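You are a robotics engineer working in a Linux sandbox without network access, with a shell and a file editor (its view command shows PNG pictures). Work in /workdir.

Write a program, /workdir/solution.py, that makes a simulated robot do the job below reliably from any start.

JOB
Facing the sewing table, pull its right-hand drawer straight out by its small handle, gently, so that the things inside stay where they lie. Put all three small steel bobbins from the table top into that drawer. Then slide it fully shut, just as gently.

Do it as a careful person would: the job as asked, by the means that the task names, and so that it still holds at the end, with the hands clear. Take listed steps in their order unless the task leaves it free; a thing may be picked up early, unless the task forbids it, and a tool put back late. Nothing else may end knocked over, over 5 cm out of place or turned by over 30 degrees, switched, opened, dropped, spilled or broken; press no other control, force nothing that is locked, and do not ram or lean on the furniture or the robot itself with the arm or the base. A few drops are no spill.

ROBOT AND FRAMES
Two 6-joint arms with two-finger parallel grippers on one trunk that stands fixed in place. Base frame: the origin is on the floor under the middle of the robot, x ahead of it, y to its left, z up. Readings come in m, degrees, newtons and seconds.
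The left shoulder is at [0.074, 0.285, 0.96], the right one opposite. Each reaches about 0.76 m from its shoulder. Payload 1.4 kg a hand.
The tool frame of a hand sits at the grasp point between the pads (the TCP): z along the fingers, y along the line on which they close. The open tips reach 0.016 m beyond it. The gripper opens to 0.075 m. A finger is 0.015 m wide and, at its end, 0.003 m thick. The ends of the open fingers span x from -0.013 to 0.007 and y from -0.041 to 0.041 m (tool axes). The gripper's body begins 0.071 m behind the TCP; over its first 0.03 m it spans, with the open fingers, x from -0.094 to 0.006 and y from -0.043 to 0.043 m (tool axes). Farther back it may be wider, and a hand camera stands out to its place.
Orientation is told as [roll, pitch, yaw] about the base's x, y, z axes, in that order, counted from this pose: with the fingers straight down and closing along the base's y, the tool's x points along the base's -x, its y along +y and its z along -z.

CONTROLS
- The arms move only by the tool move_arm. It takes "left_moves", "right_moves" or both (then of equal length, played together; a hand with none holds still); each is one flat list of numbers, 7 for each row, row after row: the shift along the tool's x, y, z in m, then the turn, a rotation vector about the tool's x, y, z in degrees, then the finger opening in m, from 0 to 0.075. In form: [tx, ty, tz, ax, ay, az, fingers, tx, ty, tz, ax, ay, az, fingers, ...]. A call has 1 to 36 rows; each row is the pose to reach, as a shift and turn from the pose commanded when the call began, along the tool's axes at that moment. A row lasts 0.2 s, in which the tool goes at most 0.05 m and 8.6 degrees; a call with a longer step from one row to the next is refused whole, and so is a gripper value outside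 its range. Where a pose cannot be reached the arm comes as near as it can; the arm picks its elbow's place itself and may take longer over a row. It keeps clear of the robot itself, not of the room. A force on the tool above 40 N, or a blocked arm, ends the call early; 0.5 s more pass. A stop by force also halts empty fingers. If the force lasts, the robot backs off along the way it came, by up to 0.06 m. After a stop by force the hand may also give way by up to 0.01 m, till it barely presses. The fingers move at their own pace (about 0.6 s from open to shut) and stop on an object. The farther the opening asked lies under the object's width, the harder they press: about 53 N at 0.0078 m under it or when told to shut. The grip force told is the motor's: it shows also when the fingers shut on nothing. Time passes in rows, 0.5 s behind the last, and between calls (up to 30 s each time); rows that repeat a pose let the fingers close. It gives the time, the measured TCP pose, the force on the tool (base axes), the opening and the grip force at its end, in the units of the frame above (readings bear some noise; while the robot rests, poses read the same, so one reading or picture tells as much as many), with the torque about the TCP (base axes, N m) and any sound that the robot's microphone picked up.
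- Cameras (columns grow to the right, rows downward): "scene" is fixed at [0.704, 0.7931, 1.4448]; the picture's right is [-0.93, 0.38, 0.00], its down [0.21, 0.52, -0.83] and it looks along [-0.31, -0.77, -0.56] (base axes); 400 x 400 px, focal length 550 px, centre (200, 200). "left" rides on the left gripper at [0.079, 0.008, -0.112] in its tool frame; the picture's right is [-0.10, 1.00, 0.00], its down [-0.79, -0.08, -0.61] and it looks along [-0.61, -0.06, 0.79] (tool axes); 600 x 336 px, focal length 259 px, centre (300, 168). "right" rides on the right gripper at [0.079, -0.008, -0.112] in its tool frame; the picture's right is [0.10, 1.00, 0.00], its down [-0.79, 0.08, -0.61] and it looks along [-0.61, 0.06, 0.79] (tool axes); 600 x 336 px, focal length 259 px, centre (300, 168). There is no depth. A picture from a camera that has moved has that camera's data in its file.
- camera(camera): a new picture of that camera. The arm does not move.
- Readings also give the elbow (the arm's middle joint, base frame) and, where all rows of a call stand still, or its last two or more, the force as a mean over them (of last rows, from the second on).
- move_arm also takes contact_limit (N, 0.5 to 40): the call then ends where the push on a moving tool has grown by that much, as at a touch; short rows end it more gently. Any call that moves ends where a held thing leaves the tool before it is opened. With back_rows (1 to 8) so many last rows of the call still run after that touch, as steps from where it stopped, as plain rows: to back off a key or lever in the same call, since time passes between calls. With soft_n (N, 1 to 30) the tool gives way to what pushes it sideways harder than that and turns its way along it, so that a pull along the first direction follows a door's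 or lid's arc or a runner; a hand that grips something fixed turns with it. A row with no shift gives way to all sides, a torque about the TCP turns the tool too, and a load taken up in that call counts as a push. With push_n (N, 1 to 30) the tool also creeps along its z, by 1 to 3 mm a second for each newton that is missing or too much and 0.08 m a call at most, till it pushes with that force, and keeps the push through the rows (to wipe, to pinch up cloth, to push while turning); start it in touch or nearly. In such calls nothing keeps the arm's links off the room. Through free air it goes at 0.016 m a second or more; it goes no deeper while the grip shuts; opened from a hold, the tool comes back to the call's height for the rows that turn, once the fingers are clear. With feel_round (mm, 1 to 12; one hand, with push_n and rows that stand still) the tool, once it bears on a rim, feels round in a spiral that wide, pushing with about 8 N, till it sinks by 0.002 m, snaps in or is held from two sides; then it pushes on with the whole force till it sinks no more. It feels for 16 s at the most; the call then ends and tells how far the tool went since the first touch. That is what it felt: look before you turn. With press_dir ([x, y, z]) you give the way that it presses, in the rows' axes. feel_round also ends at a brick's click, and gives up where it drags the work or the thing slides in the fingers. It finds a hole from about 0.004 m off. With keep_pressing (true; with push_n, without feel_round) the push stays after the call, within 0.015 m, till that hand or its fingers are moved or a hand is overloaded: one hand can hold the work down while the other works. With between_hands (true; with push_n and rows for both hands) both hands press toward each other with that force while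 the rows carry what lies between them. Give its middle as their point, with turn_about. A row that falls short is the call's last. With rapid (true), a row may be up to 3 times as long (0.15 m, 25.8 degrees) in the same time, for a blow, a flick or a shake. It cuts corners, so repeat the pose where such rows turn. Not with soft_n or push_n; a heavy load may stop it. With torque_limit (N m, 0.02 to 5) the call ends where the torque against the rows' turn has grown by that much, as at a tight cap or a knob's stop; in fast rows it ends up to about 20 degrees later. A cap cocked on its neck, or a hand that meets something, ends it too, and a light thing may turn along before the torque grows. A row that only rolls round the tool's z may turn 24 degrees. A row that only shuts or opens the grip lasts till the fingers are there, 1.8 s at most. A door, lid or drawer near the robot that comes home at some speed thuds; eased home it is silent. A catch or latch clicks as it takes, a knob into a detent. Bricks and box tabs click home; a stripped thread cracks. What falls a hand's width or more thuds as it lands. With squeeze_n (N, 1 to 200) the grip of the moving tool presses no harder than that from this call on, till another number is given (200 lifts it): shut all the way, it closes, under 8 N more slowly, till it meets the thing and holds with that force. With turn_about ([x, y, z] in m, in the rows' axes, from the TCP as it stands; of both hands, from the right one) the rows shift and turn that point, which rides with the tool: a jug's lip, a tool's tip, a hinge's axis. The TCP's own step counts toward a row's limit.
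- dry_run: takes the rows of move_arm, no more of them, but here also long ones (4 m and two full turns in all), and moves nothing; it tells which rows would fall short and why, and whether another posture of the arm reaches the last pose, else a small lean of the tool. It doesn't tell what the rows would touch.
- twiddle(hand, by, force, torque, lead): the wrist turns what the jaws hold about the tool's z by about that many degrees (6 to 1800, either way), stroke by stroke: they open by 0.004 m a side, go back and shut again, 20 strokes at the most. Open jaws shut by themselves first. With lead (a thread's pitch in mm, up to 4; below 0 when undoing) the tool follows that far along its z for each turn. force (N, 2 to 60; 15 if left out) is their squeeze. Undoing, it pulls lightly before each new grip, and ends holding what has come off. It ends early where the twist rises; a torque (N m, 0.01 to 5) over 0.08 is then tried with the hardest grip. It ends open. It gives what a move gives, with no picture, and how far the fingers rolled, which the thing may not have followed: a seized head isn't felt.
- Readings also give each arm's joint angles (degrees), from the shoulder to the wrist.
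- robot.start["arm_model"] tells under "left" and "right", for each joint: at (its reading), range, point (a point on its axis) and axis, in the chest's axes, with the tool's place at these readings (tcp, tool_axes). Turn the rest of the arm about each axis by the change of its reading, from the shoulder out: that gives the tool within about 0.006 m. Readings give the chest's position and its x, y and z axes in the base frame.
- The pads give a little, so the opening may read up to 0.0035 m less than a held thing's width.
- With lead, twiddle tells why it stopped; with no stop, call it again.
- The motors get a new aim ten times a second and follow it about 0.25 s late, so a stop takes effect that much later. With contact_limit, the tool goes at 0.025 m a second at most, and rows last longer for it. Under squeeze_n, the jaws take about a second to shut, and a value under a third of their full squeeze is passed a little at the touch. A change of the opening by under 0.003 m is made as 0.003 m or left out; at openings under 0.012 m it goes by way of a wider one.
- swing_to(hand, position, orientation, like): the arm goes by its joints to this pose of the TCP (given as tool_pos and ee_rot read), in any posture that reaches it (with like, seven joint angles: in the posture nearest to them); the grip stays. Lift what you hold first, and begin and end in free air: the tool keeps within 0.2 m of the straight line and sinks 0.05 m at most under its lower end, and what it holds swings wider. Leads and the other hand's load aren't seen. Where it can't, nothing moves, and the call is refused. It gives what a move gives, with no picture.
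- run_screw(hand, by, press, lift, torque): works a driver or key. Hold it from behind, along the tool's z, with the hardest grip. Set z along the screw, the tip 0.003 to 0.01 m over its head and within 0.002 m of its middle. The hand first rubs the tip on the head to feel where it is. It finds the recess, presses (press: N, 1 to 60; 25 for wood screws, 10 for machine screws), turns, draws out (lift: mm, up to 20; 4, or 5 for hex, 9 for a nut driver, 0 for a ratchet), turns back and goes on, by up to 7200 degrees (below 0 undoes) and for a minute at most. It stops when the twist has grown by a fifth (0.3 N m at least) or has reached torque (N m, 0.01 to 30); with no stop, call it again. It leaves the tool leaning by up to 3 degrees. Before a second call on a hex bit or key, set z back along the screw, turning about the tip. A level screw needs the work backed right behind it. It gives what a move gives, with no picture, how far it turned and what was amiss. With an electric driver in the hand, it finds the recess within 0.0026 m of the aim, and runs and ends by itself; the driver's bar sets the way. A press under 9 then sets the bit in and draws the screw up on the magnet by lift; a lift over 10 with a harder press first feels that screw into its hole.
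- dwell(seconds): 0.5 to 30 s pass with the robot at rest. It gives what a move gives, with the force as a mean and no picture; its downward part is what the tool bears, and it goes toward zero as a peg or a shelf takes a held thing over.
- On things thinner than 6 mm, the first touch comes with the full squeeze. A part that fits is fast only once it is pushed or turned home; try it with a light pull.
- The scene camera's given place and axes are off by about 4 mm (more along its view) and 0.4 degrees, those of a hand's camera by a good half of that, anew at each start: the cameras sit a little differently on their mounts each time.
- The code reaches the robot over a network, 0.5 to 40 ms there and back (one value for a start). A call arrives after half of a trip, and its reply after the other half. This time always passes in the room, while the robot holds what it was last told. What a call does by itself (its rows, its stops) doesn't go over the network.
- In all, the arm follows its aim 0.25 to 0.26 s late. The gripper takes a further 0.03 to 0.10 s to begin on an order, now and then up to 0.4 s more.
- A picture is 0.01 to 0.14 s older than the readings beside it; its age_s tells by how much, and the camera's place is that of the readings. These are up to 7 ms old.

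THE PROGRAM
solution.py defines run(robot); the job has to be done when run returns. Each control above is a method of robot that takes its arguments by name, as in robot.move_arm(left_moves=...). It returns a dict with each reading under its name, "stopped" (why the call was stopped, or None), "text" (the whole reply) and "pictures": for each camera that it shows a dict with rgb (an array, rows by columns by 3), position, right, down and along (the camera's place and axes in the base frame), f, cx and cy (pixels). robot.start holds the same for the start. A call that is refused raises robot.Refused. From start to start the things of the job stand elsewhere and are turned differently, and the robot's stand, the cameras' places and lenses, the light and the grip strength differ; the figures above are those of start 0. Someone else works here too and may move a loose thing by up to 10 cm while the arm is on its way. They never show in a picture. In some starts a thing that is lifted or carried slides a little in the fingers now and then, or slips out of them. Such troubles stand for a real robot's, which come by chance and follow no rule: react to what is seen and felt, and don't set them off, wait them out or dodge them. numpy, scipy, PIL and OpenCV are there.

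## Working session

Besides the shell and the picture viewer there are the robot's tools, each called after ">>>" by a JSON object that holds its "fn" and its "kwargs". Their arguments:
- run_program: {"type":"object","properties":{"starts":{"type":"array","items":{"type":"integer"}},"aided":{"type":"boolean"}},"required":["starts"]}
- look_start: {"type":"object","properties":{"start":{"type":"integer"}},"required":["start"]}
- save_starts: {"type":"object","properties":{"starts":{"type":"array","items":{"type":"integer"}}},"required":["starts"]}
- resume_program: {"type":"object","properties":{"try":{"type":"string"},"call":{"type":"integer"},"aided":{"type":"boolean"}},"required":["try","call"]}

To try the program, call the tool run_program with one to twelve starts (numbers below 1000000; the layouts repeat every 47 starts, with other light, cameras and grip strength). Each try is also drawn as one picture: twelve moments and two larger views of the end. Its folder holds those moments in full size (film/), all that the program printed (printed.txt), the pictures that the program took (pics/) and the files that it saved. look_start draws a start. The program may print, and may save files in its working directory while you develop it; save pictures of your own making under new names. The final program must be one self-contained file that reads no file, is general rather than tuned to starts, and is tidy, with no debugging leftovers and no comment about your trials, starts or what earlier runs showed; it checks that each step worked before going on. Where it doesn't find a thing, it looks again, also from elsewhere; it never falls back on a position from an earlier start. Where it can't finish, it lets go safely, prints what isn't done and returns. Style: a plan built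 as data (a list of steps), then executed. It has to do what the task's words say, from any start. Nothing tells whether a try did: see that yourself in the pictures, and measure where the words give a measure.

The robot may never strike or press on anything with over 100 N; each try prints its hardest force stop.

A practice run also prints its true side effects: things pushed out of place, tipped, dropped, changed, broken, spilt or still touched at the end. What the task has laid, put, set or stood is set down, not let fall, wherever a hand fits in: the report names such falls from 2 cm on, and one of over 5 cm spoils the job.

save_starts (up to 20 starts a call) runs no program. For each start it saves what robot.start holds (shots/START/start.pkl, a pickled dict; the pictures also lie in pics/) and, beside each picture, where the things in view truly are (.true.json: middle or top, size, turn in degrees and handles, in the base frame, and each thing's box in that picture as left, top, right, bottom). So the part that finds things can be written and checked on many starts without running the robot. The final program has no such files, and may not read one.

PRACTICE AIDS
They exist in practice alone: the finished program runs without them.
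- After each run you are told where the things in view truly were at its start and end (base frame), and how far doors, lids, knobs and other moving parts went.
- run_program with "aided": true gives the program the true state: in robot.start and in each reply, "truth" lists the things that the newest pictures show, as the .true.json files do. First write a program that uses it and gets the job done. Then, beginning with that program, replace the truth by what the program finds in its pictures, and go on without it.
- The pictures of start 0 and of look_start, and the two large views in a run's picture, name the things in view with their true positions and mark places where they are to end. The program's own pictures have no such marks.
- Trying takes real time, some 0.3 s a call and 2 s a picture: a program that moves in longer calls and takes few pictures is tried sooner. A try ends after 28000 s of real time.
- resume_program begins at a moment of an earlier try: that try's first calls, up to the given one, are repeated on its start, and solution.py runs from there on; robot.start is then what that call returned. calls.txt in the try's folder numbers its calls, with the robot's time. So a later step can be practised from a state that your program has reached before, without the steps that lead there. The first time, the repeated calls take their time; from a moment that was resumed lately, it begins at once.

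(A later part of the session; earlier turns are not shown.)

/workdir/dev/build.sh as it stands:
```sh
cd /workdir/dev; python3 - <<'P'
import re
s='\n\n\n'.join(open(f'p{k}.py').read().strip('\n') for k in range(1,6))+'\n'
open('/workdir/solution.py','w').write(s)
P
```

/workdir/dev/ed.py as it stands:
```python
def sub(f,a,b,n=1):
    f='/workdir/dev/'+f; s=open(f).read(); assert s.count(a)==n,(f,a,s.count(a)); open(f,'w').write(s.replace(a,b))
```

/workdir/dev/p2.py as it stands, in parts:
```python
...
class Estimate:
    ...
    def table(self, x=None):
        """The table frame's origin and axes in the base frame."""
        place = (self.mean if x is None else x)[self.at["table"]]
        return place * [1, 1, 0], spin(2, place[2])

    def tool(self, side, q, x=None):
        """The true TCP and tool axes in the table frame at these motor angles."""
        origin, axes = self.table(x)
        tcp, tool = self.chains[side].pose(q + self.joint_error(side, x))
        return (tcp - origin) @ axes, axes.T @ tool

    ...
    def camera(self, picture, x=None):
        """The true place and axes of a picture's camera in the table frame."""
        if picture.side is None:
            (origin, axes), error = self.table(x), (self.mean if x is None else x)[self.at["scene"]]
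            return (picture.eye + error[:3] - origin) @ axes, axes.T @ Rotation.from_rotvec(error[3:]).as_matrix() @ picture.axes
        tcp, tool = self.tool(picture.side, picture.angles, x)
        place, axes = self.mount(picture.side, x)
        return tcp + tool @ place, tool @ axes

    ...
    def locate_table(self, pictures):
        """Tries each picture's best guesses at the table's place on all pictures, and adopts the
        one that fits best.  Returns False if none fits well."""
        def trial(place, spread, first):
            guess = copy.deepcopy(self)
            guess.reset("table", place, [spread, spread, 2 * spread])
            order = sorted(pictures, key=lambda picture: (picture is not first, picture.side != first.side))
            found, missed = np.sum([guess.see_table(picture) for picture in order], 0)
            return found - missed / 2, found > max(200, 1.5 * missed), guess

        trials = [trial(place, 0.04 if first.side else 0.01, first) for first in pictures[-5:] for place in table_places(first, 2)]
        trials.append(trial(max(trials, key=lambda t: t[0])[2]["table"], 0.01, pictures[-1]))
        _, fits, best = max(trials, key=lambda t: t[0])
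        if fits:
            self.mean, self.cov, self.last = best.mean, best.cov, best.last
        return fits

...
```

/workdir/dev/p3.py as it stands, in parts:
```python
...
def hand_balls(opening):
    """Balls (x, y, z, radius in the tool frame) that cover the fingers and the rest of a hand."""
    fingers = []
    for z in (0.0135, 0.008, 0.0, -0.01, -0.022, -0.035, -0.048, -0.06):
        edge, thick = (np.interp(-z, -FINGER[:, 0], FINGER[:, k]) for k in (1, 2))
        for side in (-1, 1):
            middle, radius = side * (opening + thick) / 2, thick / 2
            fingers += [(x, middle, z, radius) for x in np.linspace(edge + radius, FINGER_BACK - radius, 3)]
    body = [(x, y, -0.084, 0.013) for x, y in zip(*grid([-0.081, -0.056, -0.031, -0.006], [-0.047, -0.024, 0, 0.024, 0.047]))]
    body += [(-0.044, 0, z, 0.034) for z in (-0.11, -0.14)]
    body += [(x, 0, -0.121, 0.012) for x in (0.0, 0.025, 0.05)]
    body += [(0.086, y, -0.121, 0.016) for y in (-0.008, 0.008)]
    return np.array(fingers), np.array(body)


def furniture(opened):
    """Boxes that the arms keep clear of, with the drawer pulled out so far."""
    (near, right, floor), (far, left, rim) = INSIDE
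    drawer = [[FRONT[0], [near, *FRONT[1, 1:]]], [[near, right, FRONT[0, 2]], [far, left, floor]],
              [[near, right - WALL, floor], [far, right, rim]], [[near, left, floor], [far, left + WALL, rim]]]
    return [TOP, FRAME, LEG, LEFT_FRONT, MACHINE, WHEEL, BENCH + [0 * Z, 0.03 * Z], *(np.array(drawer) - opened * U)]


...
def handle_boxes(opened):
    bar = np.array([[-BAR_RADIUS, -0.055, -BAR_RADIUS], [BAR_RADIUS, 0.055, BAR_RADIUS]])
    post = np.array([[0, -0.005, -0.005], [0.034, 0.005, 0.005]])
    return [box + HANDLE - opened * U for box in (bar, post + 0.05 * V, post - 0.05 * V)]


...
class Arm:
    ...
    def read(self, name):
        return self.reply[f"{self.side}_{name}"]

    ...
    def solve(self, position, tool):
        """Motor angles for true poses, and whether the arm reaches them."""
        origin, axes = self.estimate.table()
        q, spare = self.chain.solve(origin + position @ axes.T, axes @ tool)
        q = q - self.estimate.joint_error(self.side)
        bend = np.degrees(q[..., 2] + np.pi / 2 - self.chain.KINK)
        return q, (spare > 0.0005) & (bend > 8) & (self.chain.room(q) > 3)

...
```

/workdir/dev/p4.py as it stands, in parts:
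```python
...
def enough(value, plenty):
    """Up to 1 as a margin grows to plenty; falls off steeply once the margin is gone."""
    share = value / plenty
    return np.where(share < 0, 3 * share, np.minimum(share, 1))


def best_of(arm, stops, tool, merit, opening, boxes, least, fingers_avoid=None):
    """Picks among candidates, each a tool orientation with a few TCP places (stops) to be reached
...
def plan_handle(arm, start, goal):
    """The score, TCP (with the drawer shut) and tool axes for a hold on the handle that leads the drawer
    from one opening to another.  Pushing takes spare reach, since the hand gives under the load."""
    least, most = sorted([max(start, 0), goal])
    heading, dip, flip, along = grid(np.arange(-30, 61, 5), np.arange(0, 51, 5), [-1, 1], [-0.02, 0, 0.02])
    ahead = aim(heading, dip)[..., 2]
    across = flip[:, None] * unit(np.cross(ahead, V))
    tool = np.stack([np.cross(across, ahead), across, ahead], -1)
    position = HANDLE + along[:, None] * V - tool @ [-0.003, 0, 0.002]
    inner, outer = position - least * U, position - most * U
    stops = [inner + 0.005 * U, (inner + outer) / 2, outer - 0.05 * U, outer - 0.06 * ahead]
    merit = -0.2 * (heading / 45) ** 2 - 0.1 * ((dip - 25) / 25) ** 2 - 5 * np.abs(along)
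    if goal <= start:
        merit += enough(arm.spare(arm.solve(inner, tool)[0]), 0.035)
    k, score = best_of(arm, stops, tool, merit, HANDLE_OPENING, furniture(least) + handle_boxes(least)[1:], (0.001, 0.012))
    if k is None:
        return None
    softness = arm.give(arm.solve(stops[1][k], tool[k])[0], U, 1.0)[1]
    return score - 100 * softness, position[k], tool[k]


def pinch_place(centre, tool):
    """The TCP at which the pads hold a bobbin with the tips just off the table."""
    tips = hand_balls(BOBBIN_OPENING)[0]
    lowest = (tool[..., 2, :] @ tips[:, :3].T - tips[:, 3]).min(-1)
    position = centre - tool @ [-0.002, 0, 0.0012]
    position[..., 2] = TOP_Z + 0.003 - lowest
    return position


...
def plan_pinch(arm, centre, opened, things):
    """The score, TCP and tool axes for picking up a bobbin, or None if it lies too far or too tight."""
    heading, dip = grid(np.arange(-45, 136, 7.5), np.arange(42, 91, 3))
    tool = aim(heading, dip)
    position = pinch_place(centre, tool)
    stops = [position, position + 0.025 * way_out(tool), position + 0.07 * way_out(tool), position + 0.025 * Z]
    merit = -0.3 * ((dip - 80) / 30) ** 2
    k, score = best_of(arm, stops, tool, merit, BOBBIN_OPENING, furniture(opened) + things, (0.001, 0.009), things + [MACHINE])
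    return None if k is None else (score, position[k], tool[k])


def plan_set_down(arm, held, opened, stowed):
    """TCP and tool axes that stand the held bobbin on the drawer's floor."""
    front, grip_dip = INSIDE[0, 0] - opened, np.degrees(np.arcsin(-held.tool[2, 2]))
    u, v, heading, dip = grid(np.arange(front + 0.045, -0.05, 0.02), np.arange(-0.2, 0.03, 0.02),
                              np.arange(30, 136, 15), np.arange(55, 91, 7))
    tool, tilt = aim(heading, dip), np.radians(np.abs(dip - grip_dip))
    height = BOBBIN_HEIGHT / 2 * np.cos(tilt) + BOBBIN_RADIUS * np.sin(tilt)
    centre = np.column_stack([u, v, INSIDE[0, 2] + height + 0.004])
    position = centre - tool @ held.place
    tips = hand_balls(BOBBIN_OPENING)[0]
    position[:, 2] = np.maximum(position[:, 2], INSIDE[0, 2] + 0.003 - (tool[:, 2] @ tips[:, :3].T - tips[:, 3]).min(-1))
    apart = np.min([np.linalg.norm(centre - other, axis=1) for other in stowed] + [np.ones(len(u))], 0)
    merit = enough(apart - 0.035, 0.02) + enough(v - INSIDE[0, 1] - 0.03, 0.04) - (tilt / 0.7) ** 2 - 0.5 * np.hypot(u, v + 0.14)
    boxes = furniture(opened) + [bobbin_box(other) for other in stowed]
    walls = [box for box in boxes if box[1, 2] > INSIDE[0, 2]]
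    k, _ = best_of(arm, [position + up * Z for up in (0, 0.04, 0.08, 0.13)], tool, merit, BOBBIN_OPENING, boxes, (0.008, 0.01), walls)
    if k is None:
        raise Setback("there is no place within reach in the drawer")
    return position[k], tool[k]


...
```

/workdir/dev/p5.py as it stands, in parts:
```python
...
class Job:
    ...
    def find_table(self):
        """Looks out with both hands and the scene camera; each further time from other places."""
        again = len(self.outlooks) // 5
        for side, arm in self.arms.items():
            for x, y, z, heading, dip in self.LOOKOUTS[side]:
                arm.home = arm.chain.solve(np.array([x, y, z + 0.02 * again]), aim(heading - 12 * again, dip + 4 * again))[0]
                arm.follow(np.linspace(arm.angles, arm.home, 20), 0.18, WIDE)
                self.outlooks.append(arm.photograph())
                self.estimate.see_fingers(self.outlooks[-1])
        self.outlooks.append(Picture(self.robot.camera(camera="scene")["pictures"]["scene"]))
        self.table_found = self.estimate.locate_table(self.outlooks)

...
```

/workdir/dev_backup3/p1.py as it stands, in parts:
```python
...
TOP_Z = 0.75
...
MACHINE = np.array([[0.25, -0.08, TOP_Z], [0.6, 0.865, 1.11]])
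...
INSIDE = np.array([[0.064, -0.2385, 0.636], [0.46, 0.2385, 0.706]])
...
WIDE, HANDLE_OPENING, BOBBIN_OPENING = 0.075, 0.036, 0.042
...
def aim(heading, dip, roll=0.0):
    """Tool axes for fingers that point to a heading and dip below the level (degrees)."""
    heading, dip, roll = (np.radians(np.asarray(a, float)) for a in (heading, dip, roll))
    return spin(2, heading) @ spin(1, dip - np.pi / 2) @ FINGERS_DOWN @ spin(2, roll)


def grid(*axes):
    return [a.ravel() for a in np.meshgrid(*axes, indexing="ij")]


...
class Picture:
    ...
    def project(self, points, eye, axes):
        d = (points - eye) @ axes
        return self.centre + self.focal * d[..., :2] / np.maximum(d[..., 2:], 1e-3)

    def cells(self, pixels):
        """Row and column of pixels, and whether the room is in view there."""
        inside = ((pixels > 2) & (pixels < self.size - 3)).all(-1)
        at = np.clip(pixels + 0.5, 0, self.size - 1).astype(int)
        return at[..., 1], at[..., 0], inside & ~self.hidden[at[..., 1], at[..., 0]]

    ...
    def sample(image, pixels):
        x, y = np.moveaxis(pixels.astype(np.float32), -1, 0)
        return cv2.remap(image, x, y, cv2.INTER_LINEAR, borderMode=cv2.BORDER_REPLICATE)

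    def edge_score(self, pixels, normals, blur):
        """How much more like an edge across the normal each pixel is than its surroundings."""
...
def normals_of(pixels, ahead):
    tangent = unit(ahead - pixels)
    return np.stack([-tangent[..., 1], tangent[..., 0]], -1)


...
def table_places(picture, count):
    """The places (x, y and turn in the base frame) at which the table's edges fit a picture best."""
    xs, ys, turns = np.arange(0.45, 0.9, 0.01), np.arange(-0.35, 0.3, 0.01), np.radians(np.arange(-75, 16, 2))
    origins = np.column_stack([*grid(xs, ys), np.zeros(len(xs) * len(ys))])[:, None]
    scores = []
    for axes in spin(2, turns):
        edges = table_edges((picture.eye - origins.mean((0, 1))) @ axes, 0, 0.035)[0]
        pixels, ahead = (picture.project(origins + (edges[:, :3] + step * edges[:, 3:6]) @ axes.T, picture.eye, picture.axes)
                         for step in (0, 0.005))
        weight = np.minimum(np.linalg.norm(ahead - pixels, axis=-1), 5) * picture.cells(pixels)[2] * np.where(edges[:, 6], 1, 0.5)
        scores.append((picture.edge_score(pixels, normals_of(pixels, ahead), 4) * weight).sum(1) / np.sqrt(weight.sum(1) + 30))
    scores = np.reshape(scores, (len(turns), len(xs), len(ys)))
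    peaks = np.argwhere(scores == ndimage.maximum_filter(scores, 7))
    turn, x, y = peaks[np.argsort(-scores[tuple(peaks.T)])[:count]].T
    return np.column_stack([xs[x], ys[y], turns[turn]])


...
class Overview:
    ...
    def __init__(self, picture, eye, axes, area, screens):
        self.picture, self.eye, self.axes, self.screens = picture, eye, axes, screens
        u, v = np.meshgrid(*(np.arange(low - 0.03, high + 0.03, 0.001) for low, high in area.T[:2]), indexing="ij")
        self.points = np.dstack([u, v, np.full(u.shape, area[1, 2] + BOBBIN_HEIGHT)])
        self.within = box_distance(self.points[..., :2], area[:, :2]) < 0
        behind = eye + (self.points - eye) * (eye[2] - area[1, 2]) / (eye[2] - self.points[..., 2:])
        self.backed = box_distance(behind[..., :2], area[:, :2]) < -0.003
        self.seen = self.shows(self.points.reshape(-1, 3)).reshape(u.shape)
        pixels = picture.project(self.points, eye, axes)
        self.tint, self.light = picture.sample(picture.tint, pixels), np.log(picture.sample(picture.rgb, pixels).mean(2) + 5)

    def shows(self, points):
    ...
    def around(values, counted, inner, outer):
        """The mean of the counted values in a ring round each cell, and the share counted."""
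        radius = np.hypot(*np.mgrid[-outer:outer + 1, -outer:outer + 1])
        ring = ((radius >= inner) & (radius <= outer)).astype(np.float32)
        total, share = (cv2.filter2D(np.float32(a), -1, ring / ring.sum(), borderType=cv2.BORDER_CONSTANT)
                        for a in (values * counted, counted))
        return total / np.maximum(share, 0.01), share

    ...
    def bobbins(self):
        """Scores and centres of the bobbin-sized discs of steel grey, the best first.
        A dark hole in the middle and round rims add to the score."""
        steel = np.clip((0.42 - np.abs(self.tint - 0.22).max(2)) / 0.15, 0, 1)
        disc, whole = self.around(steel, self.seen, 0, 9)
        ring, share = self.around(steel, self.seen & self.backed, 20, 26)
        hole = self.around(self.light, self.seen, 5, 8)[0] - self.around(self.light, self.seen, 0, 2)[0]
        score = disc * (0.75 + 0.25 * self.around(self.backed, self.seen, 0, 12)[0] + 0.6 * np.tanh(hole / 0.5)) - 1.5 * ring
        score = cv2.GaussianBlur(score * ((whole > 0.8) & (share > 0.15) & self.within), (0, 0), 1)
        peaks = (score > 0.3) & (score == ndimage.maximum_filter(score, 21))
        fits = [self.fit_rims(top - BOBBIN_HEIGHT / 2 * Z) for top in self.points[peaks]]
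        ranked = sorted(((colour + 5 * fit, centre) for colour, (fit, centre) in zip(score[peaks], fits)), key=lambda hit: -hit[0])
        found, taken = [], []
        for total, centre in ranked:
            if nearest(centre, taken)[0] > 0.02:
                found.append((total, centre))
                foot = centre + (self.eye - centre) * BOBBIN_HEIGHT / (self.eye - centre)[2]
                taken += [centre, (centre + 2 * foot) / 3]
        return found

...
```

```bash
cd /workdir/dev; python3 - <<'E'
from ed import sub
sub('p1.py','''        pixels, ahead = (picture.project(origins + (edges[:, :3] + step * edges[:, 3:6]) @ axes.T, picture.eye, picture.axes)
                         for step in (0, 0.005))
        weight = np.minimum(np.linalg.norm(ahead - pixels, axis=-1), 5) * picture.cells(pixels)[2] * np.where(edges[:, 6], 1, 0.5)
        scores.append((picture.edge_score(pixels, normals_of(pixels, ahead), 4) * weight).sum(1) / np.sqrt(weight.sum(1) + 30))
''','''        pixels, ahead = (picture.project(origins + points @ axes.T, picture.eye, picture.axes)
                         for points in (edges[:, :3], edges[:, :3] + 0.005 * edges[:, 3:6]))
        length = np.minimum(np.linalg.norm(ahead - pixels, axis=-1), 5)
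        weight = length * picture.cells(pixels)[2] * np.where(edges[:, 6], 1, 0.5)
        fit = picture.edge_score(pixels, normals_of(pixels, ahead), 4)
        scores.append((fit * weight).sum(1) / np.sqrt(weight.sum(1) + 30))
''')
sub('p1.py','''        self.tint, self.light = picture.sample(picture.tint, pixels), np.log(picture.sample(picture.rgb, pixels).mean(2) + 5)
''','''        self.tint = picture.sample(picture.tint, pixels)
        self.light = np.log(picture.sample(picture.rgb, pixels).mean(2) + 5)
''')
sub('p1.py','''        score = disc * (0.75 + 0.25 * self.around(self.backed, self.seen, 0, 12)[0] + 0.6 * np.tanh(hole / 0.5)) - 1.5 * ring
''','''        backed = self.around(self.backed, self.seen, 0, 12)[0]
        score = disc * (0.75 + 0.25 * backed + 0.6 * np.tanh(hole / 0.5)) - 1.5 * ring
''')
sub('p1.py','''        ranked = sorted(((colour + 5 * fit, centre) for colour, (fit, centre) in zip(score[peaks], fits)), key=lambda hit: -hit[0])
        found, taken = [], []
        for total, centre in ranked:
''','''        hits = [(colour + 5 * fit, centre) for colour, (fit, centre) in zip(score[peaks], fits)]
        found, taken = [], []
        for total, centre in sorted(hits, key=lambda hit: -hit[0]):
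''')
sub('p2.py','''            return (picture.eye + error[:3] - origin) @ axes, axes.T @ Rotation.from_rotvec(error[3:]).as_matrix() @ picture.axes
''','''            turn = Rotation.from_rotvec(error[3:]).as_matrix()
            return (picture.eye + error[:3] - origin) @ axes, axes.T @ turn @ picture.axes
''')
sub('p2.py',"def trial(place, spread, first):","def rate(place, spread, first):")
sub('p2.py','''        trials = [trial(place, 0.04 if first.side else 0.01, first) for first in pictures[-5:] for place in table_places(first, 2)]
        trials.append(trial(max(trials, key=lambda t: t[0])[2]["table"], 0.01, pictures[-1]))
        _, fits, best = max(trials, key=lambda t: t[0])
''','''        guesses = [rate(place, 0.04 if first.side else 0.01, first)
                   for first in pictures[-5:] for place in table_places(first, 2)]
        guesses.append(rate(max(guesses, key=lambda rated: rated[0])[2]["table"], 0.01, pictures[-1]))
        _, fits, best = max(guesses, key=lambda rated: rated[0])
''')
sub('p3.py','''    body = [(x, y, -0.084, 0.013) for x, y in zip(*grid([-0.081, -0.056, -0.031, -0.006], [-0.047, -0.024, 0, 0.024, 0.047]))]
''','''    body = [(x, y, -0.084, 0.013) for x in (-0.081, -0.056, -0.031, -0.006) for y in (-0.047, -0.024, 0, 0.024, 0.047)]
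''')
sub('p4.py','''    k, score = best_of(arm, stops, tool, merit, HANDLE_OPENING, furniture(least) + handle_boxes(least)[1:], (0.001, 0.012))
''','''    boxes = furniture(least) + handle_boxes(least)[1:]
    k, score = best_of(arm, stops, tool, merit, HANDLE_OPENING, boxes, (0.001, 0.012))
''')
sub('p4.py','''    k, score = best_of(arm, stops, tool, merit, BOBBIN_OPENING, furniture(opened) + things, (0.001, 0.009), things + [MACHINE])
''','''    boxes = furniture(opened) + things
    k, score = best_of(arm, stops, tool, merit, BOBBIN_OPENING, boxes, (0.001, 0.009), things + [MACHINE])
''')
sub('p4.py','''    tips = hand_balls(BOBBIN_OPENING)[0]
    position[:, 2] = np.maximum(position[:, 2], INSIDE[0, 2] + 0.003 - (tool[:, 2] @ tips[:, :3].T - tips[:, 3]).min(-1))
''','''    position[:, 2] = np.maximum(position[:, 2], INSIDE[0, 2] + 0.003 + tip_depth(tool))
''')
sub('p4.py','''def pinch_place(centre, tool):
    """The TCP at which the pads hold a bobbin with the tips just off the table."""
    tips = hand_balls(BOBBIN_OPENING)[0]
    lowest = (tool[..., 2, :] @ tips[:, :3].T - tips[:, 3]).min(-1)
    position = centre - tool @ [-0.002, 0, 0.0012]
    position[..., 2] = TOP_Z + 0.003 - lowest
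''','''def tip_depth(tool):
    """How far the fingers reach below the TCP."""
    tips = hand_balls(BOBBIN_OPENING)[0]
    return -(tool[..., 2, :] @ tips[:, :3].T - tips[:, 3]).min(-1)


def pinch_place(centre, tool):
    """The TCP at which the pads hold a bobbin with the tips just off the table."""
    position = centre - tool @ [-0.002, 0, 0.0012]
    position[..., 2] = TOP_Z + 0.003 + tip_depth(tool)
''')
sub('p4.py','''    merit = enough(apart - 0.035, 0.02) + enough(v - INSIDE[0, 1] - 0.03, 0.04) - (tilt / 0.7) ** 2 - 0.5 * np.hypot(u, v + 0.14)
''','''    merit = enough(apart - 0.035, 0.02) + enough(v - INSIDE[0, 1] - 0.03, 0.04)
    merit -= (tilt / 0.7) ** 2 + 0.5 * np.hypot(u, v + 0.14)
''')
sub('p4.py','''    k, _ = best_of(arm, [position + up * Z for up in (0, 0.04, 0.08, 0.13)], tool, merit, BOBBIN_OPENING, boxes, (0.008, 0.01), walls)
''','''    stops = [position + up * Z for up in (0, 0.04, 0.08, 0.13)]
    k, _ = best_of(arm, stops, tool, merit, BOBBIN_OPENING, boxes, (0.008, 0.01), walls)
''')
sub('p5.py','''                arm.home = arm.chain.solve(np.array([x, y, z + 0.02 * again]), aim(heading - 12 * again, dip + 4 * again))[0]
''','''                tool = aim(heading - 12 * again, dip + 4 * again)
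                arm.home = arm.chain.solve(np.array([x, y, z + 0.02 * again]), tool)[0]
''')
E
sh build.sh; cd ..; awk 'length>120' solution.py | wc -l; python3 -c "import solution; print('ok')"; rm -rf __pycache__; cp solution.py dev/final_v1.py
cat > dev/t_res.py <<'E'
import sys,glob,re
for p in sys.argv[1:]:
  for r in sorted(glob.glob('/workdir/runs/%s_*'%p)):
    c=open(r+'/calls.txt').read().strip().split('\n'); print(r[-8:],len(c),c[-1].split()[1],open(r+'/printed.txt').read().strip().replace('\n',' / ')[:400])
E
```

```text
0
ok
```

>>> {"fn": "run_program", "kwargs": {"starts": [423,424,425,426,427,428,429,430,431,432,433,434]}}

```text
start 423: the program ran to its end; ended at 304 s after 153 calls; force stops 0; side effects: none; picture: runs/031_start423/film.png
truly, at the start (base frame, m): sewing table right drawer middle [0.787, -0.211, 0.651], slid to 0.0 (shut 0.0, open 0.34); bobbin middle [0.595, -0.233, 0.757], turned -63.0 degrees; bobbin middle [0.604, -0.454, 0.757], turned -154.0 degrees; bobbin middle [0.539, -0.235, 0.757], turned -110.0 degrees; rough stone middle [0.364, -0.512, 0.865], turned 116.0 degrees; rough stone middle [0.31, -0.566, 0.863], turned 160.0 degrees; rough stone middle [0.406, -0.557, 0.864], turned -103.0 degrees; stone tray middle [0.332, -0.587, 0.862], turned -135.0 degrees; rough stone middle [0.353, -0.608, 0.864], turned 169.0 degrees; rough stone middle [0.258, -0.619, 0.863], turned 64.0 degrees; rough stone middle [0.3, -0.661, 0.863], turned -176.0 degrees; pin cushion middle [0.672, -0.431, 0.77]; stone tumbler power switch middle [0.488, -0.679, 0.887], slid to -0.0 (shut 0.0, open 0.012)
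truly, at the end (base frame, m): sewing table right drawer middle [0.787, -0.211, 0.651], slid to 0.0 (shut 0.0, open 0.34); rough stone middle [0.364, -0.512, 0.865], turned 116.0 degrees; rough stone middle [0.406, -0.557, 0.864], turned -103.0 degrees; rough stone middle [0.31, -0.566, 0.863], turned 160.0 degrees; stone tray middle [0.332, -0.587, 0.862], turned -135.0 degrees; rough stone middle [0.353, -0.608, 0.864], turned 169.0 degrees; rough stone middle [0.258, -0.619, 0.863], turned 64.0 degrees; rough stone middle [0.3, -0.661, 0.863], turned -176.0 degrees; stone tumbler power switch middle [0.488, -0.679, 0.887], slid to -0.0 (shut 0.0, open 0.012); pin cushion middle [0.672, -0.431, 0.77]
truly, parts that move: sewing table right drawer slides from 0 (shut) to 340 (open) mm: 0 at the start, 0 to 294.2 on the way, 0 at the end; stone tumbler power switch slides from 0 (shut) to 12 (open) mm: -0 at the start, -0 to -0 on the way, -0 at the end; sewing machine power switch slides from 0 (shut) to 12 (open) mm: -0 at the start, -0 to -0 on the way, -0 at the end; sewing machine stitch dial turns from 0 (shut) to 180 (open) degrees: 0 at the start, 0 to 0 on the way, 0 at the end; sewing machine hand wheel turns from 0 (shut) to 360 (open) degrees: -0 at the start, -0 to -0 on the way, -0 at the end
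All steps are done.

start 424: the program ran to its end; ended at 328 s after 161 calls; force stops 0; side effects: none; picture: runs/031_start424/film.png
truly, at the start (base frame, m): sewing table right drawer middle [0.858, -0.069, 0.651], slid to 0.0 (shut 0.0, open 0.34); bobbin middle [0.688, -0.274, 0.757], turned -113.0 degrees; bobbin middle [0.771, -0.243, 0.757], turned 133.0 degrees; bobbin middle [0.684, -0.181, 0.757], turned -35.0 degrees; rough stone middle [0.434, -0.37, 0.865], turned 116.0 degrees; rough stone middle [0.381, -0.424, 0.863], turned 160.0 degrees; rough stone middle [0.477, -0.415, 0.864], turned -103.0 degrees; stone tray middle [0.403, -0.445, 0.862], turned -135.0 degrees; rough stone middle [0.424, -0.467, 0.864], turned 169.0 degrees; stone tumbler power switch middle [0.559, -0.537, 0.887], slid to -0.0 (shut 0.0, open 0.012); pin cushion middle [0.742, -0.29, 0.77]; pot saucer middle [0.219, -0.573, 0.862], turned 135.0 degrees
truly, at the end (base frame, m): sewing table right drawer middle [0.858, -0.069, 0.651], slid to -0.0 (shut 0.0, open 0.34); rough stone middle [0.434, -0.37, 0.865], turned 116.0 degrees; rough stone middle [0.381, -0.424, 0.863], turned 160.0 degrees; stone tray middle [0.403, -0.445, 0.862], turned -135.0 degrees; rough stone middle [0.477, -0.415, 0.864], turned -103.0 degrees; rough stone middle [0.424, -0.467, 0.864], turned 169.0 degrees; rough stone middle [0.328, -0.477, 0.863], turned 64.0 degrees; rough stone middle [0.371, -0.52, 0.863], turned -176.0 degrees; stone tumbler power switch middle [0.559, -0.537, 0.887], slid to -0.0 (shut 0.0, open 0.012); pot saucer middle [0.219, -0.573, 0.862], turned 135.0 degrees; stone tumbler lid middle [0.59, -0.647, 1.025], turned to -0.0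 degrees (shut 0.0, open 95.0); clay pot middle [0.304, -0.686, 0.895], turned 135.0 degrees
truly, parts that move: sewing table right drawer slides from 0 (shut) to 340 (open) mm: 0 at the start, 0 to 293 on the way, -0 at the end; stone tumbler power switch slides from 0 (shut) to 12 (open) mm: -0 at the start, -0 to -0 on the way, -0 at the end; stone tumbler lid turns from 0 (shut) to 95 (open) degrees: -0 at the start, -0 to -0 on the way, -0 at the end; sewing machine power switch slides from 0 (shut) to 12 (open) mm: -0 at the start, -0 to -0 on the way, -0 at the end; sewing machine stitch dial turns from 0 (shut) to 180 (open) degrees: 0 at the start, 0 to 0 on the way, 0 at the end; sewing machine hand wheel turns from 0 (shut) to 360 (open) degrees: -0 at the start, -0 to -0 on the way, -0 at the end
All steps are done.

start 425: the program ran to its end; ended at 281 s after 138 calls; force stops 0; side effects: none; picture: runs/031_start425/film.png
truly, at the start (base frame, m): sewing table right drawer middle [0.787, -0.14, 0.651], slid to 0.0 (shut 0.0, open 0.34); bobbin middle [0.53, -0.168, 0.757], turned 8.0 degrees; bobbin middle [0.537, -0.247, 0.757], turned 62.0 degrees; bobbin middle [0.566, -0.36, 0.757], turned -121.0 degrees; stone tray middle [0.332, -0.516, 0.862], turned -135.0 degrees; rough stone middle [0.3, -0.591, 0.863], turned -176.0 degrees; pin cushion middle [0.672, -0.361, 0.77]
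truly, at the end (base frame, m): sewing table right drawer middle [0.787, -0.14, 0.651], slid to 0.0 (shut 0.0, open 0.34); rough stone middle [0.364, -0.441, 0.865], turned 116.0 degrees; rough stone middle [0.406, -0.486, 0.864], turned -103.0 degrees; rough stone middle [0.31, -0.495, 0.863], turned 160.0 degrees; stone tray middle [0.332, -0.516, 0.862], turned -135.0 degrees; rough stone middle [0.353, -0.538, 0.864], turned 169.0 degrees; rough stone middle [0.258, -0.548, 0.863], turned 64.0 degrees; rough stone middle [0.3, -0.591, 0.863], turned -176.0 degrees; stone tumbler power switch middle [0.488, -0.608, 0.887], slid to -0.0 (shut 0.0, open 0.012); pin cushion middle [0.672, -0.361, 0.77]
truly, parts that move: sewing table right drawer slides from 0 (shut) to 340 (open) mm: 0 at the start, 0 to 295.6 on the way, 0 at the end; stone tumbler power switch slides from 0 (shut) to 12 (open) mm: -0 at the start, -0 to -0 on the way, -0 at the end; sewing machine power switch slides from 0 (shut) to 12 (open) mm: -0 at the start, -0 to -0 on the way, -0 at the end; sewing machine stitch dial turns from 0 (shut) to 180 (open) degrees: 0 at the start, 0 to 0 on the way, 0 at the end; stone tumbler lid turns from 0 (shut) to 95 (open) degrees: -0 at the start, -0 to -0 on the way, -0 at the end; sewing machine hand wheel turns from 0 (shut) to 360 (open) degrees: -0 at the start, -0 to -0 on the way, -0 at the end
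All steps are done.

start 426: the program did not end by itself; ended at 12 s after 9 calls; force stops 0; side effects: none; picture: runs/031_start426/film.png
truly, at the start (base frame, m): sewing table right drawer middle [0.787, -0.211, 0.651], slid to 0.0 (shut 0.0, open 0.34); bobbin middle [0.551, -0.207, 0.757], turned -138.0 degrees; bobbin middle [0.503, -0.243, 0.757], turned -135.0 degrees; bobbin middle [0.527, -0.271, 0.757], turned -41.0 degrees; rough stone middle [0.364, -0.512, 0.865], turned 116.0 degrees; stone tray middle [0.332, -0.587, 0.862], turned -135.0 degrees; rough stone middle [0.258, -0.619, 0.863], turned 64.0 degrees; pin cushion middle [0.672, -0.431, 0.77]; rough stone middle [0.3, -0.661, 0.863], turned -176.0 degrees; sewing machine power switch middle [0.817, -0.301, 0.844], slid to -0.0 (shut 0.0, open 0.012)
truly, at the end (base frame, m): sewing table right drawer middle [0.787, -0.211, 0.651], slid to 0.0 (shut 0.0, open 0.34); bobbin middle [0.551, -0.207, 0.757], turned -138.0 degrees; bobbin middle [0.503, -0.243, 0.757], turned -135.0 degrees; bobbin middle [0.527, -0.271, 0.757], turned -41.0 degrees; rough stone middle [0.364, -0.512, 0.865], turned 116.0 degrees; rough stone middle [0.406, -0.557, 0.864], turned -103.0 degrees; rough stone middle [0.31, -0.566, 0.863], turned 160.0 degrees; stone tray middle [0.332, -0.587, 0.862], turned -135.0 degrees; rough stone middle [0.353, -0.608, 0.864], turned 169.0 degrees; rough stone middle [0.258, -0.619, 0.863], turned 64.0 degrees; rough stone middle [0.3, -0.661, 0.863], turned -176.0 degrees; pin cushion middle [0.672, -0.431, 0.77]
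truly, parts that move: sewing table right drawer slides from 0 (shut) to 340 (open) mm: 0 at the start, 0 to 0 on the way, 0 at the end; sewing machine power switch slides from 0 (shut) to 12 (open) mm: -0 at the start, -0 to -0 on the way, -0 at the end

start 427: the program ran to its end; ended at 321 s after 166 calls; force stops 0; side effects: none; picture: runs/031_start427/film.png
truly, at the start (base frame, m): sewing table right drawer middle [0.822, -0.175, 0.651], slid to 0.0 (shut 0.0, open 0.34); bobbin middle [0.661, -0.091, 0.757], turned -75.0 degrees; bobbin middle [0.542, -0.272, 0.757], turned -179.0 degrees; bobbin middle [0.54, -0.327, 0.757], turned -46.0 degrees; rough stone middle [0.399, -0.477, 0.865], turned 116.0 degrees; rough stone middle [0.345, -0.53, 0.863], turned 160.0 degrees; rough stone middle [0.442, -0.521, 0.864], turned -103.0 degrees; stone tray middle [0.368, -0.552, 0.862], turned -135.0 degrees; rough stone middle [0.388, -0.573, 0.864], turned 169.0 degrees; rough stone middle [0.293, -0.583, 0.863], turned 64.0 degrees; rough stone middle [0.335, -0.626, 0.863], turned -176.0 degrees; pin cushion middle [0.707, -0.396, 0.77]
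truly, at the end (base frame, m): sewing table right drawer middle [0.822, -0.175, 0.651], slid to -0.0 (shut 0.0, open 0.34); rough stone middle [0.399, -0.477, 0.865], turned 116.0 degrees; rough stone middle [0.345, -0.53, 0.863], turned 160.0 degrees; rough stone middle [0.442, -0.521, 0.864], turned -103.0 degrees; stone tray middle [0.368, -0.552, 0.862], turned -135.0 degrees; rough stone middle [0.388, -0.573, 0.864], turned 169.0 degrees; rough stone middle [0.293, -0.583, 0.863], turned 64.0 degrees; rough stone middle [0.335, -0.626, 0.863], turned -176.0 degrees; stone tumbler power switch middle [0.523, -0.643, 0.887], slid to -0.0 (shut 0.0, open 0.012)
truly, parts that move: sewing table right drawer slides from 0 (shut) to 340 (open) mm: 0 at the start, 0 to 291.5 on the way, -0 at the end; stone tumbler power switch slides from 0 (shut) to 12 (open) mm: -0 at the start, -0 to -0 on the way, -0 at the end; sewing machine power switch slides from 0 (shut) to 12 (open) mm: -0 at the start, -0 to -0 on the way, -0 at the end; sewing machine stitch dial turns from 0 (shut) to 180 (open) degrees: 0 at the start, 0 to 0 on the way, 0 at the end; sewing machine hand wheel turns from 0 (shut) to 360 (open) degrees: -0 at the start, -0 to -0 on the way, -0 at the end; stone tumbler lid turns from 0 (shut) to 95 (open) degrees: -0 at the start, -0 to -0 on the way, -0 at the end; sewing machine run switch slides from 0 (shut) to 12 (open) mm: -0 at the start, -0 to -0 on the way, -0 at the end
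While trying to put bobbin 2 of 3 in: the bobbin is not in the fingers.
All steps are done.

start 428: the program ran to its end; ended at 278 s after 134 calls; force stops 0; side effects: none; picture: runs/031_start428/film.png
truly, at the start (base frame, m): sewing table right drawer middle [0.787, -0.14, 0.651], slid to 0.0 (shut 0.0, open 0.34); bobbin middle [0.576, -0.144, 0.757], turned -110.0 degrees; bobbin middle [0.672, -0.214, 0.757], turned -136.0 degrees; bobbin middle [0.451, -0.216, 0.757], turned -17.0 degrees; rough stone middle [0.258, -0.548, 0.863], turned 64.0 degrees; rough stone middle [0.31, -0.495, 0.863], turned 160.0 degrees; stone tray middle [0.332, -0.516, 0.862], turned -135.0 degrees; rough stone middle [0.3, -0.591, 0.863], turned -176.0 degrees; rough stone middle [0.353, -0.538, 0.864], turned 169.0 degrees; rough stone middle [0.364, -0.441, 0.865], turned 116.0 degrees; rough stone middle [0.406, -0.486, 0.864], turned -103.0 degrees; pot saucer middle [0.148, -0.643, 0.862], turned 135.0 degrees; clay pot middle [0.233, -0.757, 0.895], turned 135.0 degrees; stone tumbler power switch middle [0.488, -0.608, 0.887], slid to -0.0 (shut 0.0, open 0.012); potting bench left drawer middle [0.228, -0.698, 0.751], slid to 0.0 (shut 0.0, open 0.34); stone tumbler lid middle [0.52, -0.718, 1.025], turned to -0.0 degrees (shut 0.0, open 95.0)
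truly, at the end (base frame, m): sewing table right drawer middle [0.787, -0.14, 0.651], slid to 0.0 (shut 0.0, open 0.34); rough stone middle [0.364, -0.441, 0.865], turned 116.0 degrees; rough stone middle [0.406, -0.486, 0.864], turned -103.0 degrees; rough stone middle [0.31, -0.495, 0.863], turned 160.0 degrees; stone tray middle [0.332, -0.516, 0.862], turned -135.0 degrees; rough stone middle [0.353, -0.538, 0.864], turned 169.0 degrees; rough stone middle [0.258, -0.548, 0.863], turned 64.0 degrees; rough stone middle [0.3, -0.591, 0.863], turned -176.0 degrees; stone tumbler power switch middle [0.488, -0.608, 0.887], slid to -0.0 (shut 0.0, open 0.012); pin cushion middle [0.672, -0.361, 0.77]; stone tumbler lid middle [0.52, -0.718, 1.025], turned to -0.0 degrees (shut 0.0, open 95.0)
truly, parts that move: sewing table right drawer slides from 0 (shut) to 340 (open) mm: 0 at the start, 0 to 292.2 on the way, 0 at the end; stone tumbler power switch slides from 0 (shut) to 12 (open) mm: -0 at the start, -0 to -0 on the way, -0 at the end; potting bench left drawer slides from 0 (shut) to 340 (open) mm: 0 at the start, 0 to 0 on the way, 0 at the end; stone tumbler lid turns from 0 (shut) to 95 (open) degrees: -0 at the start, -0 to -0 on the way, -0 at the end; sewing machine power switch slides from 0 (shut) to 12 (open) mm: -0 at the start, -0 to -0 on the way, -0 at the end; sewing machine hand wheel turns from 0 (shut) to 360 (open) degrees: -0 at the start, -0 to -0 on the way, -0 at the end; sewing machine stitch dial turns from 0 (shut) to 180 (open) degrees: 0 at the start, 0 to 0 on the way, 0 at the end; sewing machine needle bar slides from 0 (shut) to 12 (open) mm: 0.2 at the start, 0.2 to 0.2 on the way, 0.2 at the end
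All steps are done.

start 429: the program ran to its end; ended at 310 s after 151 calls; force stops 0; side effects: none; picture: runs/031_start429/film.png
truly, at the start (base frame, m): sewing table right drawer middle [0.787, -0.14, 0.651], slid to 0.0 (shut 0.0, open 0.34); bobbin middle [0.68, -0.239, 0.757], turned 34.0 degrees; bobbin middle [0.604, -0.32, 0.757], turned 17.0 degrees; bobbin middle [0.525, -0.31, 0.757], turned -15.0 degrees; rough stone middle [0.364, -0.441, 0.865], turned 116.0 degrees; rough stone middle [0.406, -0.486, 0.864], turned -103.0 degrees; rough stone middle [0.31, -0.495, 0.863], turned 160.0 degrees; stone tray middle [0.332, -0.516, 0.862], turned -135.0 degrees; rough stone middle [0.353, -0.538, 0.864], turned 169.0 degrees; rough stone middle [0.258, -0.548, 0.863], turned 64.0 degrees; rough stone middle [0.3, -0.591, 0.863], turned -176.0 degrees; stone tumbler power switch middle [0.488, -0.608, 0.887], slid to -0.0 (shut 0.0, open 0.012); pin cushion middle [0.672, -0.361, 0.77]
truly, at the end (base frame, m): sewing table right drawer middle [0.787, -0.14, 0.651], slid to 0.0 (shut 0.0, open 0.34); rough stone middle [0.364, -0.441, 0.865], turned 116.0 degrees; rough stone middle [0.406, -0.486, 0.864], turned -103.0 degrees; rough stone middle [0.31, -0.495, 0.863], turned 160.0 degrees; stone tray middle [0.332, -0.516, 0.862], turned -135.0 degrees; rough stone middle [0.353, -0.538, 0.864], turned 169.0 degrees; rough stone middle [0.258, -0.548, 0.863], turned 64.0 degrees; rough stone middle [0.3, -0.591, 0.863], turned -176.0 degrees; stone tumbler power switch middle [0.488, -0.608, 0.887], slid to -0.0 (shut 0.0, open 0.012); pin cushion middle [0.672, -0.361, 0.77]; stone tumbler lid middle [0.52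, -0.718, 1.025], turned to -0.0 degrees (shut 0.0, open 95.0); pot saucer middle [0.148, -0.643, 0.862], turned 135.0 degrees
truly, parts that move: sewing table right drawer slides from 0 (shut) to 340 (open) mm: 0 at the start, 0 to 299.8 on the way, 0 at the end; stone tumbler power switch slides from 0 (shut) to 12 (open) mm: -0 at the start, -0 to -0 on the way, -0 at the end; stone tumbler lid turns from 0 (shut) to 95 (open) degrees: -0 at the start, -0 to -0 on the way, -0 at the end; sewing machine power switch slides from 0 (shut) to 12 (open) mm: -0 at the start, -0 to -0 on the way, -0 at the end; sewing machine stitch dial turns from 0 (shut) to 180 (open) degrees: 0 at the start, 0 to 0 on the way, 0 at the end; sewing machine hand wheel turns from 0 (shut) to 360 (open) degrees: -0 at the start, -0 to -0 on the way, -0 at the end
All steps are done.

start 430: the program ran to its end; ended at 287 s after 144 calls; force stops 0; side effects: none; picture: runs/031_start430/film.png
truly, at the start (base frame, m): sewing table right drawer middle [0.787, -0.211, 0.651], slid to 0.0 (shut 0.0, open 0.34); bobbin middle [0.658, -0.136, 0.757], turned -77.0 degrees; bobbin middle [0.539, -0.25, 0.757], turned 27.0 degrees; bobbin middle [0.622, -0.186, 0.757], turned -60.0 degrees; rough stone middle [0.364, -0.512, 0.865], turned 116.0 degrees; rough stone middle [0.406, -0.557, 0.864], turned -103.0 degrees; rough stone middle [0.31, -0.566, 0.863], turned 160.0 degrees; stone tray middle [0.332, -0.587, 0.862], turned -135.0 degrees; rough stone middle [0.353, -0.608, 0.864], turned 169.0 degrees; rough stone middle [0.258, -0.619, 0.863], turned 64.0 degrees; pin cushion middle [0.672, -0.431, 0.77]
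truly, at the end (base frame, m): sewing table right drawer middle [0.787, -0.211, 0.651], slid to -0.0 (shut 0.0, open 0.34); rough stone middle [0.364, -0.512, 0.865], turned 116.0 degrees; rough stone middle [0.406, -0.557, 0.864], turned -103.0 degrees; rough stone middle [0.31, -0.566, 0.863], turned 160.0 degrees; stone tray middle [0.332, -0.587, 0.862], turned -135.0 degrees; rough stone middle [0.353, -0.608, 0.864], turned 169.0 degrees; rough stone middle [0.258, -0.619, 0.863], turned 64.0 degrees; rough stone middle [0.3, -0.661, 0.863], turned -176.0 degrees; stone tumbler power switch middle [0.488, -0.679, 0.887], slid to -0.0 (shut 0.0, open 0.012); pin cushion middle [0.672, -0.431, 0.77]
truly, parts that move: sewing table right drawer slides from 0 (shut) to 340 (open) mm: 0 at the start, 0 to 293.1 on the way, -0 at the end; stone tumbler power switch slides from 0 (shut) to 12 (open) mm: -0 at the start, -0 to -0 on the way, -0 at the end; sewing machine power switch slides from 0 (shut) to 12 (open) mm: -0 at the start, -0 to -0 on the way, -0 at the end; sewing machine stitch dial turns from 0 (shut) to 180 (open) degrees: 0 at the start, 0 to 0 on the way, 0 at the end; sewing machine run switch slides from 0 (shut) to 12 (open) mm: -0 at the start, -0 to -0 on the way, -0 at the end; sewing machine needle bar slides from 0 (shut) to 12 (open) mm: 0.2 at the start, 0.2 to 0.2 on the way, 0.2 at the end
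All steps are done.

start 431: the program ran to its end; ended at 279 s after 136 calls; force stops 0; side effects: none; picture: runs/031_start431/film.png
truly, at the start (base frame, m): sewing table right drawer middle [0.787, -0.211, 0.651], slid to 0.0 (shut 0.0, open 0.34); bobbin middle [0.561, -0.303, 0.757], turned 132.0 degrees; bobbin middle [0.614, -0.359, 0.757], turned -103.0 degrees; bobbin middle [0.607, -0.193, 0.757], turned -63.0 degrees; rough stone middle [0.364, -0.512, 0.865], turned 116.0 degrees; rough stone middle [0.406, -0.557, 0.864], turned -103.0 degrees; stone tray middle [0.332, -0.587, 0.862], turned -135.0 degrees; rough stone middle [0.353, -0.608, 0.864], turned 169.0 degrees; pin cushion middle [0.672, -0.431, 0.77]; rough stone middle [0.3, -0.661, 0.863], turned -176.0 degrees
truly, at the end (base frame, m): sewing table right drawer middle [0.787, -0.211, 0.651], slid to -0.0 (shut 0.0, open 0.34); rough stone middle [0.364, -0.512, 0.865], turned 116.0 degrees; rough stone middle [0.406, -0.557, 0.864], turned -103.0 degrees; rough stone middle [0.31, -0.566, 0.863], turned 160.0 degrees; stone tray middle [0.332, -0.587, 0.862], turned -135.0 degrees; rough stone middle [0.353, -0.608, 0.864], turned 169.0 degrees; rough stone middle [0.258, -0.619, 0.863], turned 64.0 degrees; rough stone middle [0.3, -0.661, 0.863], turned -176.0 degrees; stone tumbler power switch middle [0.488, -0.679, 0.887], slid to -0.0 (shut 0.0, open 0.012); pin cushion middle [0.672, -0.431, 0.77]
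truly, parts that move: sewing table right drawer slides from 0 (shut) to 340 (open) mm: 0 at the start, 0 to 298 on the way, -0 at the end; stone tumbler power switch slides from 0 (shut) to 12 (open) mm: -0 at the start, -0 to -0 on the way, -0 at the end; sewing machine power switch slides from 0 (shut) to 12 (open) mm: -0 at the start, -0 to -0 on the way, -0 at the end; sewing machine stitch dial turns from 0 (shut) to 180 (open) degrees: 0 at the start, 0 to 0 on the way, 0 at the end; sewing machine hand wheel turns from 0 (shut) to 360 (open) degrees: -0 at the start, -0 to -0 on the way, -0 at the end
All steps are done.

start 432: the program ran to its end; ended at 334 s after 176 calls; force stops 0; side effects: none; picture: runs/031_start432/film.png
truly, at the start (base frame, m): sewing table right drawer middle [0.787, -0.211, 0.651], slid to 0.0 (shut 0.0, open 0.34); bobbin middle [0.566, -0.2, 0.757], turned 96.0 degrees; bobbin middle [0.713, -0.191, 0.757], turned 129.0 degrees; bobbin middle [0.578, -0.325, 0.757], turned -118.0 degrees; rough stone middle [0.364, -0.512, 0.865], turned 116.0 degrees; rough stone middle [0.31, -0.566, 0.863], turned 160.0 degrees; rough stone middle [0.406, -0.557, 0.864], turned -103.0 degrees; stone tray middle [0.332, -0.587, 0.862], turned -135.0 degrees; rough stone middle [0.353, -0.608, 0.864], turned 169.0 degrees; rough stone middle [0.258, -0.619, 0.863], turned 64.0 degrees; rough stone middle [0.3, -0.661, 0.863], turned -176.0 degrees
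truly, at the end (base frame, m): sewing table right drawer middle [0.786, -0.21, 0.651], slid to 0.0015 (shut 0.0, open 0.34); rough stone middle [0.364, -0.512, 0.865], turned 116.0 degrees; rough stone middle [0.406, -0.557, 0.864], turned -103.0 degrees; rough stone middle [0.31, -0.566, 0.863], turned 160.0 degrees; stone tray middle [0.332, -0.587, 0.862], turned -135.0 degrees; rough stone middle [0.353, -0.608, 0.864], turned 169.0 degrees; rough stone middle [0.258, -0.619, 0.863], turned 64.0 degrees; rough stone middle [0.3, -0.661, 0.863], turned -176.0 degrees; stone tumbler power switch middle [0.488, -0.679, 0.887], slid to -0.0 (shut 0.0, open 0.012)
truly, parts that move: sewing table right drawer slides from 0 (shut) to 340 (open) mm: 0 at the start, 0 to 296 on the way, 1.5 at the end; stone tumbler power switch slides from 0 (shut) to 12 (open) mm: -0 at the start, -0 to -0 on the way, -0 at the end; sewing machine power switch slides from 0 (shut) to 12 (open) mm: -0 at the start, -0 to -0 on the way, -0 at the end; sewing machine stitch dial turns from 0 (shut) to 180 (open) degrees: 0 at the start, 0 to 0 on the way, 0 at the end; sewing machine hand wheel turns from 0 (shut) to 360 (open) degrees: -0 at the start, -0 to -0 on the way, -0 at the end; sewing machine run switch slides from 0 (shut) to 12 (open) mm: -0 at the start, -0 to -0 on the way, -0 at the end; sewing machine needle bar slides from 0 (shut) to 12 (open) mm: 0.2 at the start, 0.2 to 0.2 on the way, 0.2 at the end; sewing machine presser foot slides from 0 (shut) to 14 (open) mm: 0.1 at the start, 0.1 to 0.1 on the way, 0.1 at the end
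While trying to put bobbin 1 of 3 in: the bobbin is not in the fingers.
While trying to put bobbin 3 of 3 in: the bobbin is not in the fingers.
All steps are done.

start 433: the program ran to its end; ended at 320 s after 155 calls; force stops 0; side effects: none; picture: runs/031_start433/film.png
truly, at the start (base frame, m): sewing table right drawer middle [0.787, -0.211, 0.651], slid to 0.0 (shut 0.0, open 0.34); bobbin middle [0.537, -0.31, 0.757], turned 151.0 degrees; bobbin middle [0.622, -0.392, 0.757], turned 175.0 degrees; bobbin middle [0.747, -0.386, 0.757], turned 32.0 degrees; rough stone middle [0.364, -0.512, 0.865], turned 116.0 degrees; rough stone middle [0.406, -0.557, 0.864], turned -103.0 degrees; stone tray middle [0.332, -0.587, 0.862], turned -135.0 degrees; pin cushion middle [0.672, -0.431, 0.77]; stone tumbler power switch middle [0.488, -0.679, 0.887], slid to -0.0 (shut 0.0, open 0.012)
truly, at the end (base frame, m): sewing table right drawer middle [0.786, -0.21, 0.651], slid to 0.0012 (shut 0.0, open 0.34); rough stone middle [0.406, -0.557, 0.864], turned -103.0 degrees; stone tray middle [0.332, -0.587, 0.862], turned -135.0 degrees; stone tumbler power switch middle [0.488, -0.679, 0.887], slid to -0.0 (shut 0.0, open 0.012); pin cushion middle [0.672, -0.431, 0.77]
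truly, parts that move: sewing table right drawer slides from 0 (shut) to 340 (open) mm: 0 at the start, 0 to 285.2 on the way, 1.2 at the end; stone tumbler power switch slides from 0 (shut) to 12 (open) mm: -0 at the start, -0 to -0 on the way, -0 at the end; sewing machine power switch slides from 0 (shut) to 12 (open) mm: -0 at the start, -0 to -0 on the way, -0 at the end; sewing machine stitch dial turns from 0 (shut) to 180 (open) degrees: 0 at the start, 0 to 0 on the way, 0 at the end; sewing machine hand wheel turns from 0 (shut) to 360 (open) degrees: -0 at the start, -0 to -0 on the way, -0 at the end; sewing machine needle bar slides from 0 (shut) to 12 (open) mm: 0.2 at the start, 0.2 to 0.2 on the way, 0.2 at the end
All steps are done.

start 434: the program ran to its end; ended at 330 s after 153 calls; force stops 1, the hardest at 40 N; side effects: none; picture: runs/031_start434/film.png
truly, at the start (base frame, m): sewing table right drawer middle [0.858, -0.211, 0.651], slid to 0.0 (shut 0.0, open 0.34); bobbin middle [0.548, -0.319, 0.757], turned 70.0 degrees; bobbin middle [0.508, -0.296, 0.757], turned 135.0 degrees; bobbin middle [0.609, -0.363, 0.757], turned -135.0 degrees; rough stone middle [0.434, -0.512, 0.865], turned 116.0 degrees; rough stone middle [0.477, -0.557, 0.864], turned -103.0 degrees; stone tray middle [0.403, -0.587, 0.862], turned -135.0 degrees
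truly, at the end (base frame, m): sewing table right drawer middle [0.858, -0.211, 0.651], slid to 0.0 (shut 0.0, open 0.34); bobbin middle [0.697, -0.281, 0.645], turned 121.0 degrees; bobbin middle [0.757, -0.309, 0.645], turned 180.0 degrees; bobbin middle [0.743, -0.239, 0.645], turned -95.0 degrees; rough stone middle [0.434, -0.512, 0.865], turned 116.0 degrees; rough stone middle [0.477, -0.557, 0.864], turned -103.0 degrees; stone tray middle [0.403, -0.587, 0.862], turned -135.0 degrees; rough stone middle [0.424, -0.608, 0.864], turned 169.0 degrees
truly, parts that move: sewing table right drawer slides from 0 (shut) to 340 (open) mm: 0 at the start, 0 to 288.6 on the way, 0 at the end; sewing machine power switch slides from 0 (shut) to 12 (open) mm: -0 at the start, -0 to -0 on the way, -0 at the end; sewing machine stitch dial turns from 0 (shut) to 180 (open) degrees: 0 at the start, 0 to 0 on the way, 0 at the end; stone tumbler power switch slides from 0 (shut) to 12 (open) mm: -0 at the start, -0 to -0 on the way, -0 at the end; sewing machine hand wheel turns from 0 (shut) to 360 (open) degrees: -0 at the start, -0 to -0 on the way, -0 at the end; stone tumbler lid turns from 0 (shut) to 95 (open) degrees: -0 at the start, -0 to -0 on the way, -0 at the end
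While trying to ease the drawer fully shut: the right arm was stopped (stopped in row 2 (right hand): the force on the tool passed its limit at 40 N (the readings are from after the stop); the commanded pose is now the measured one).
All steps are done.
```

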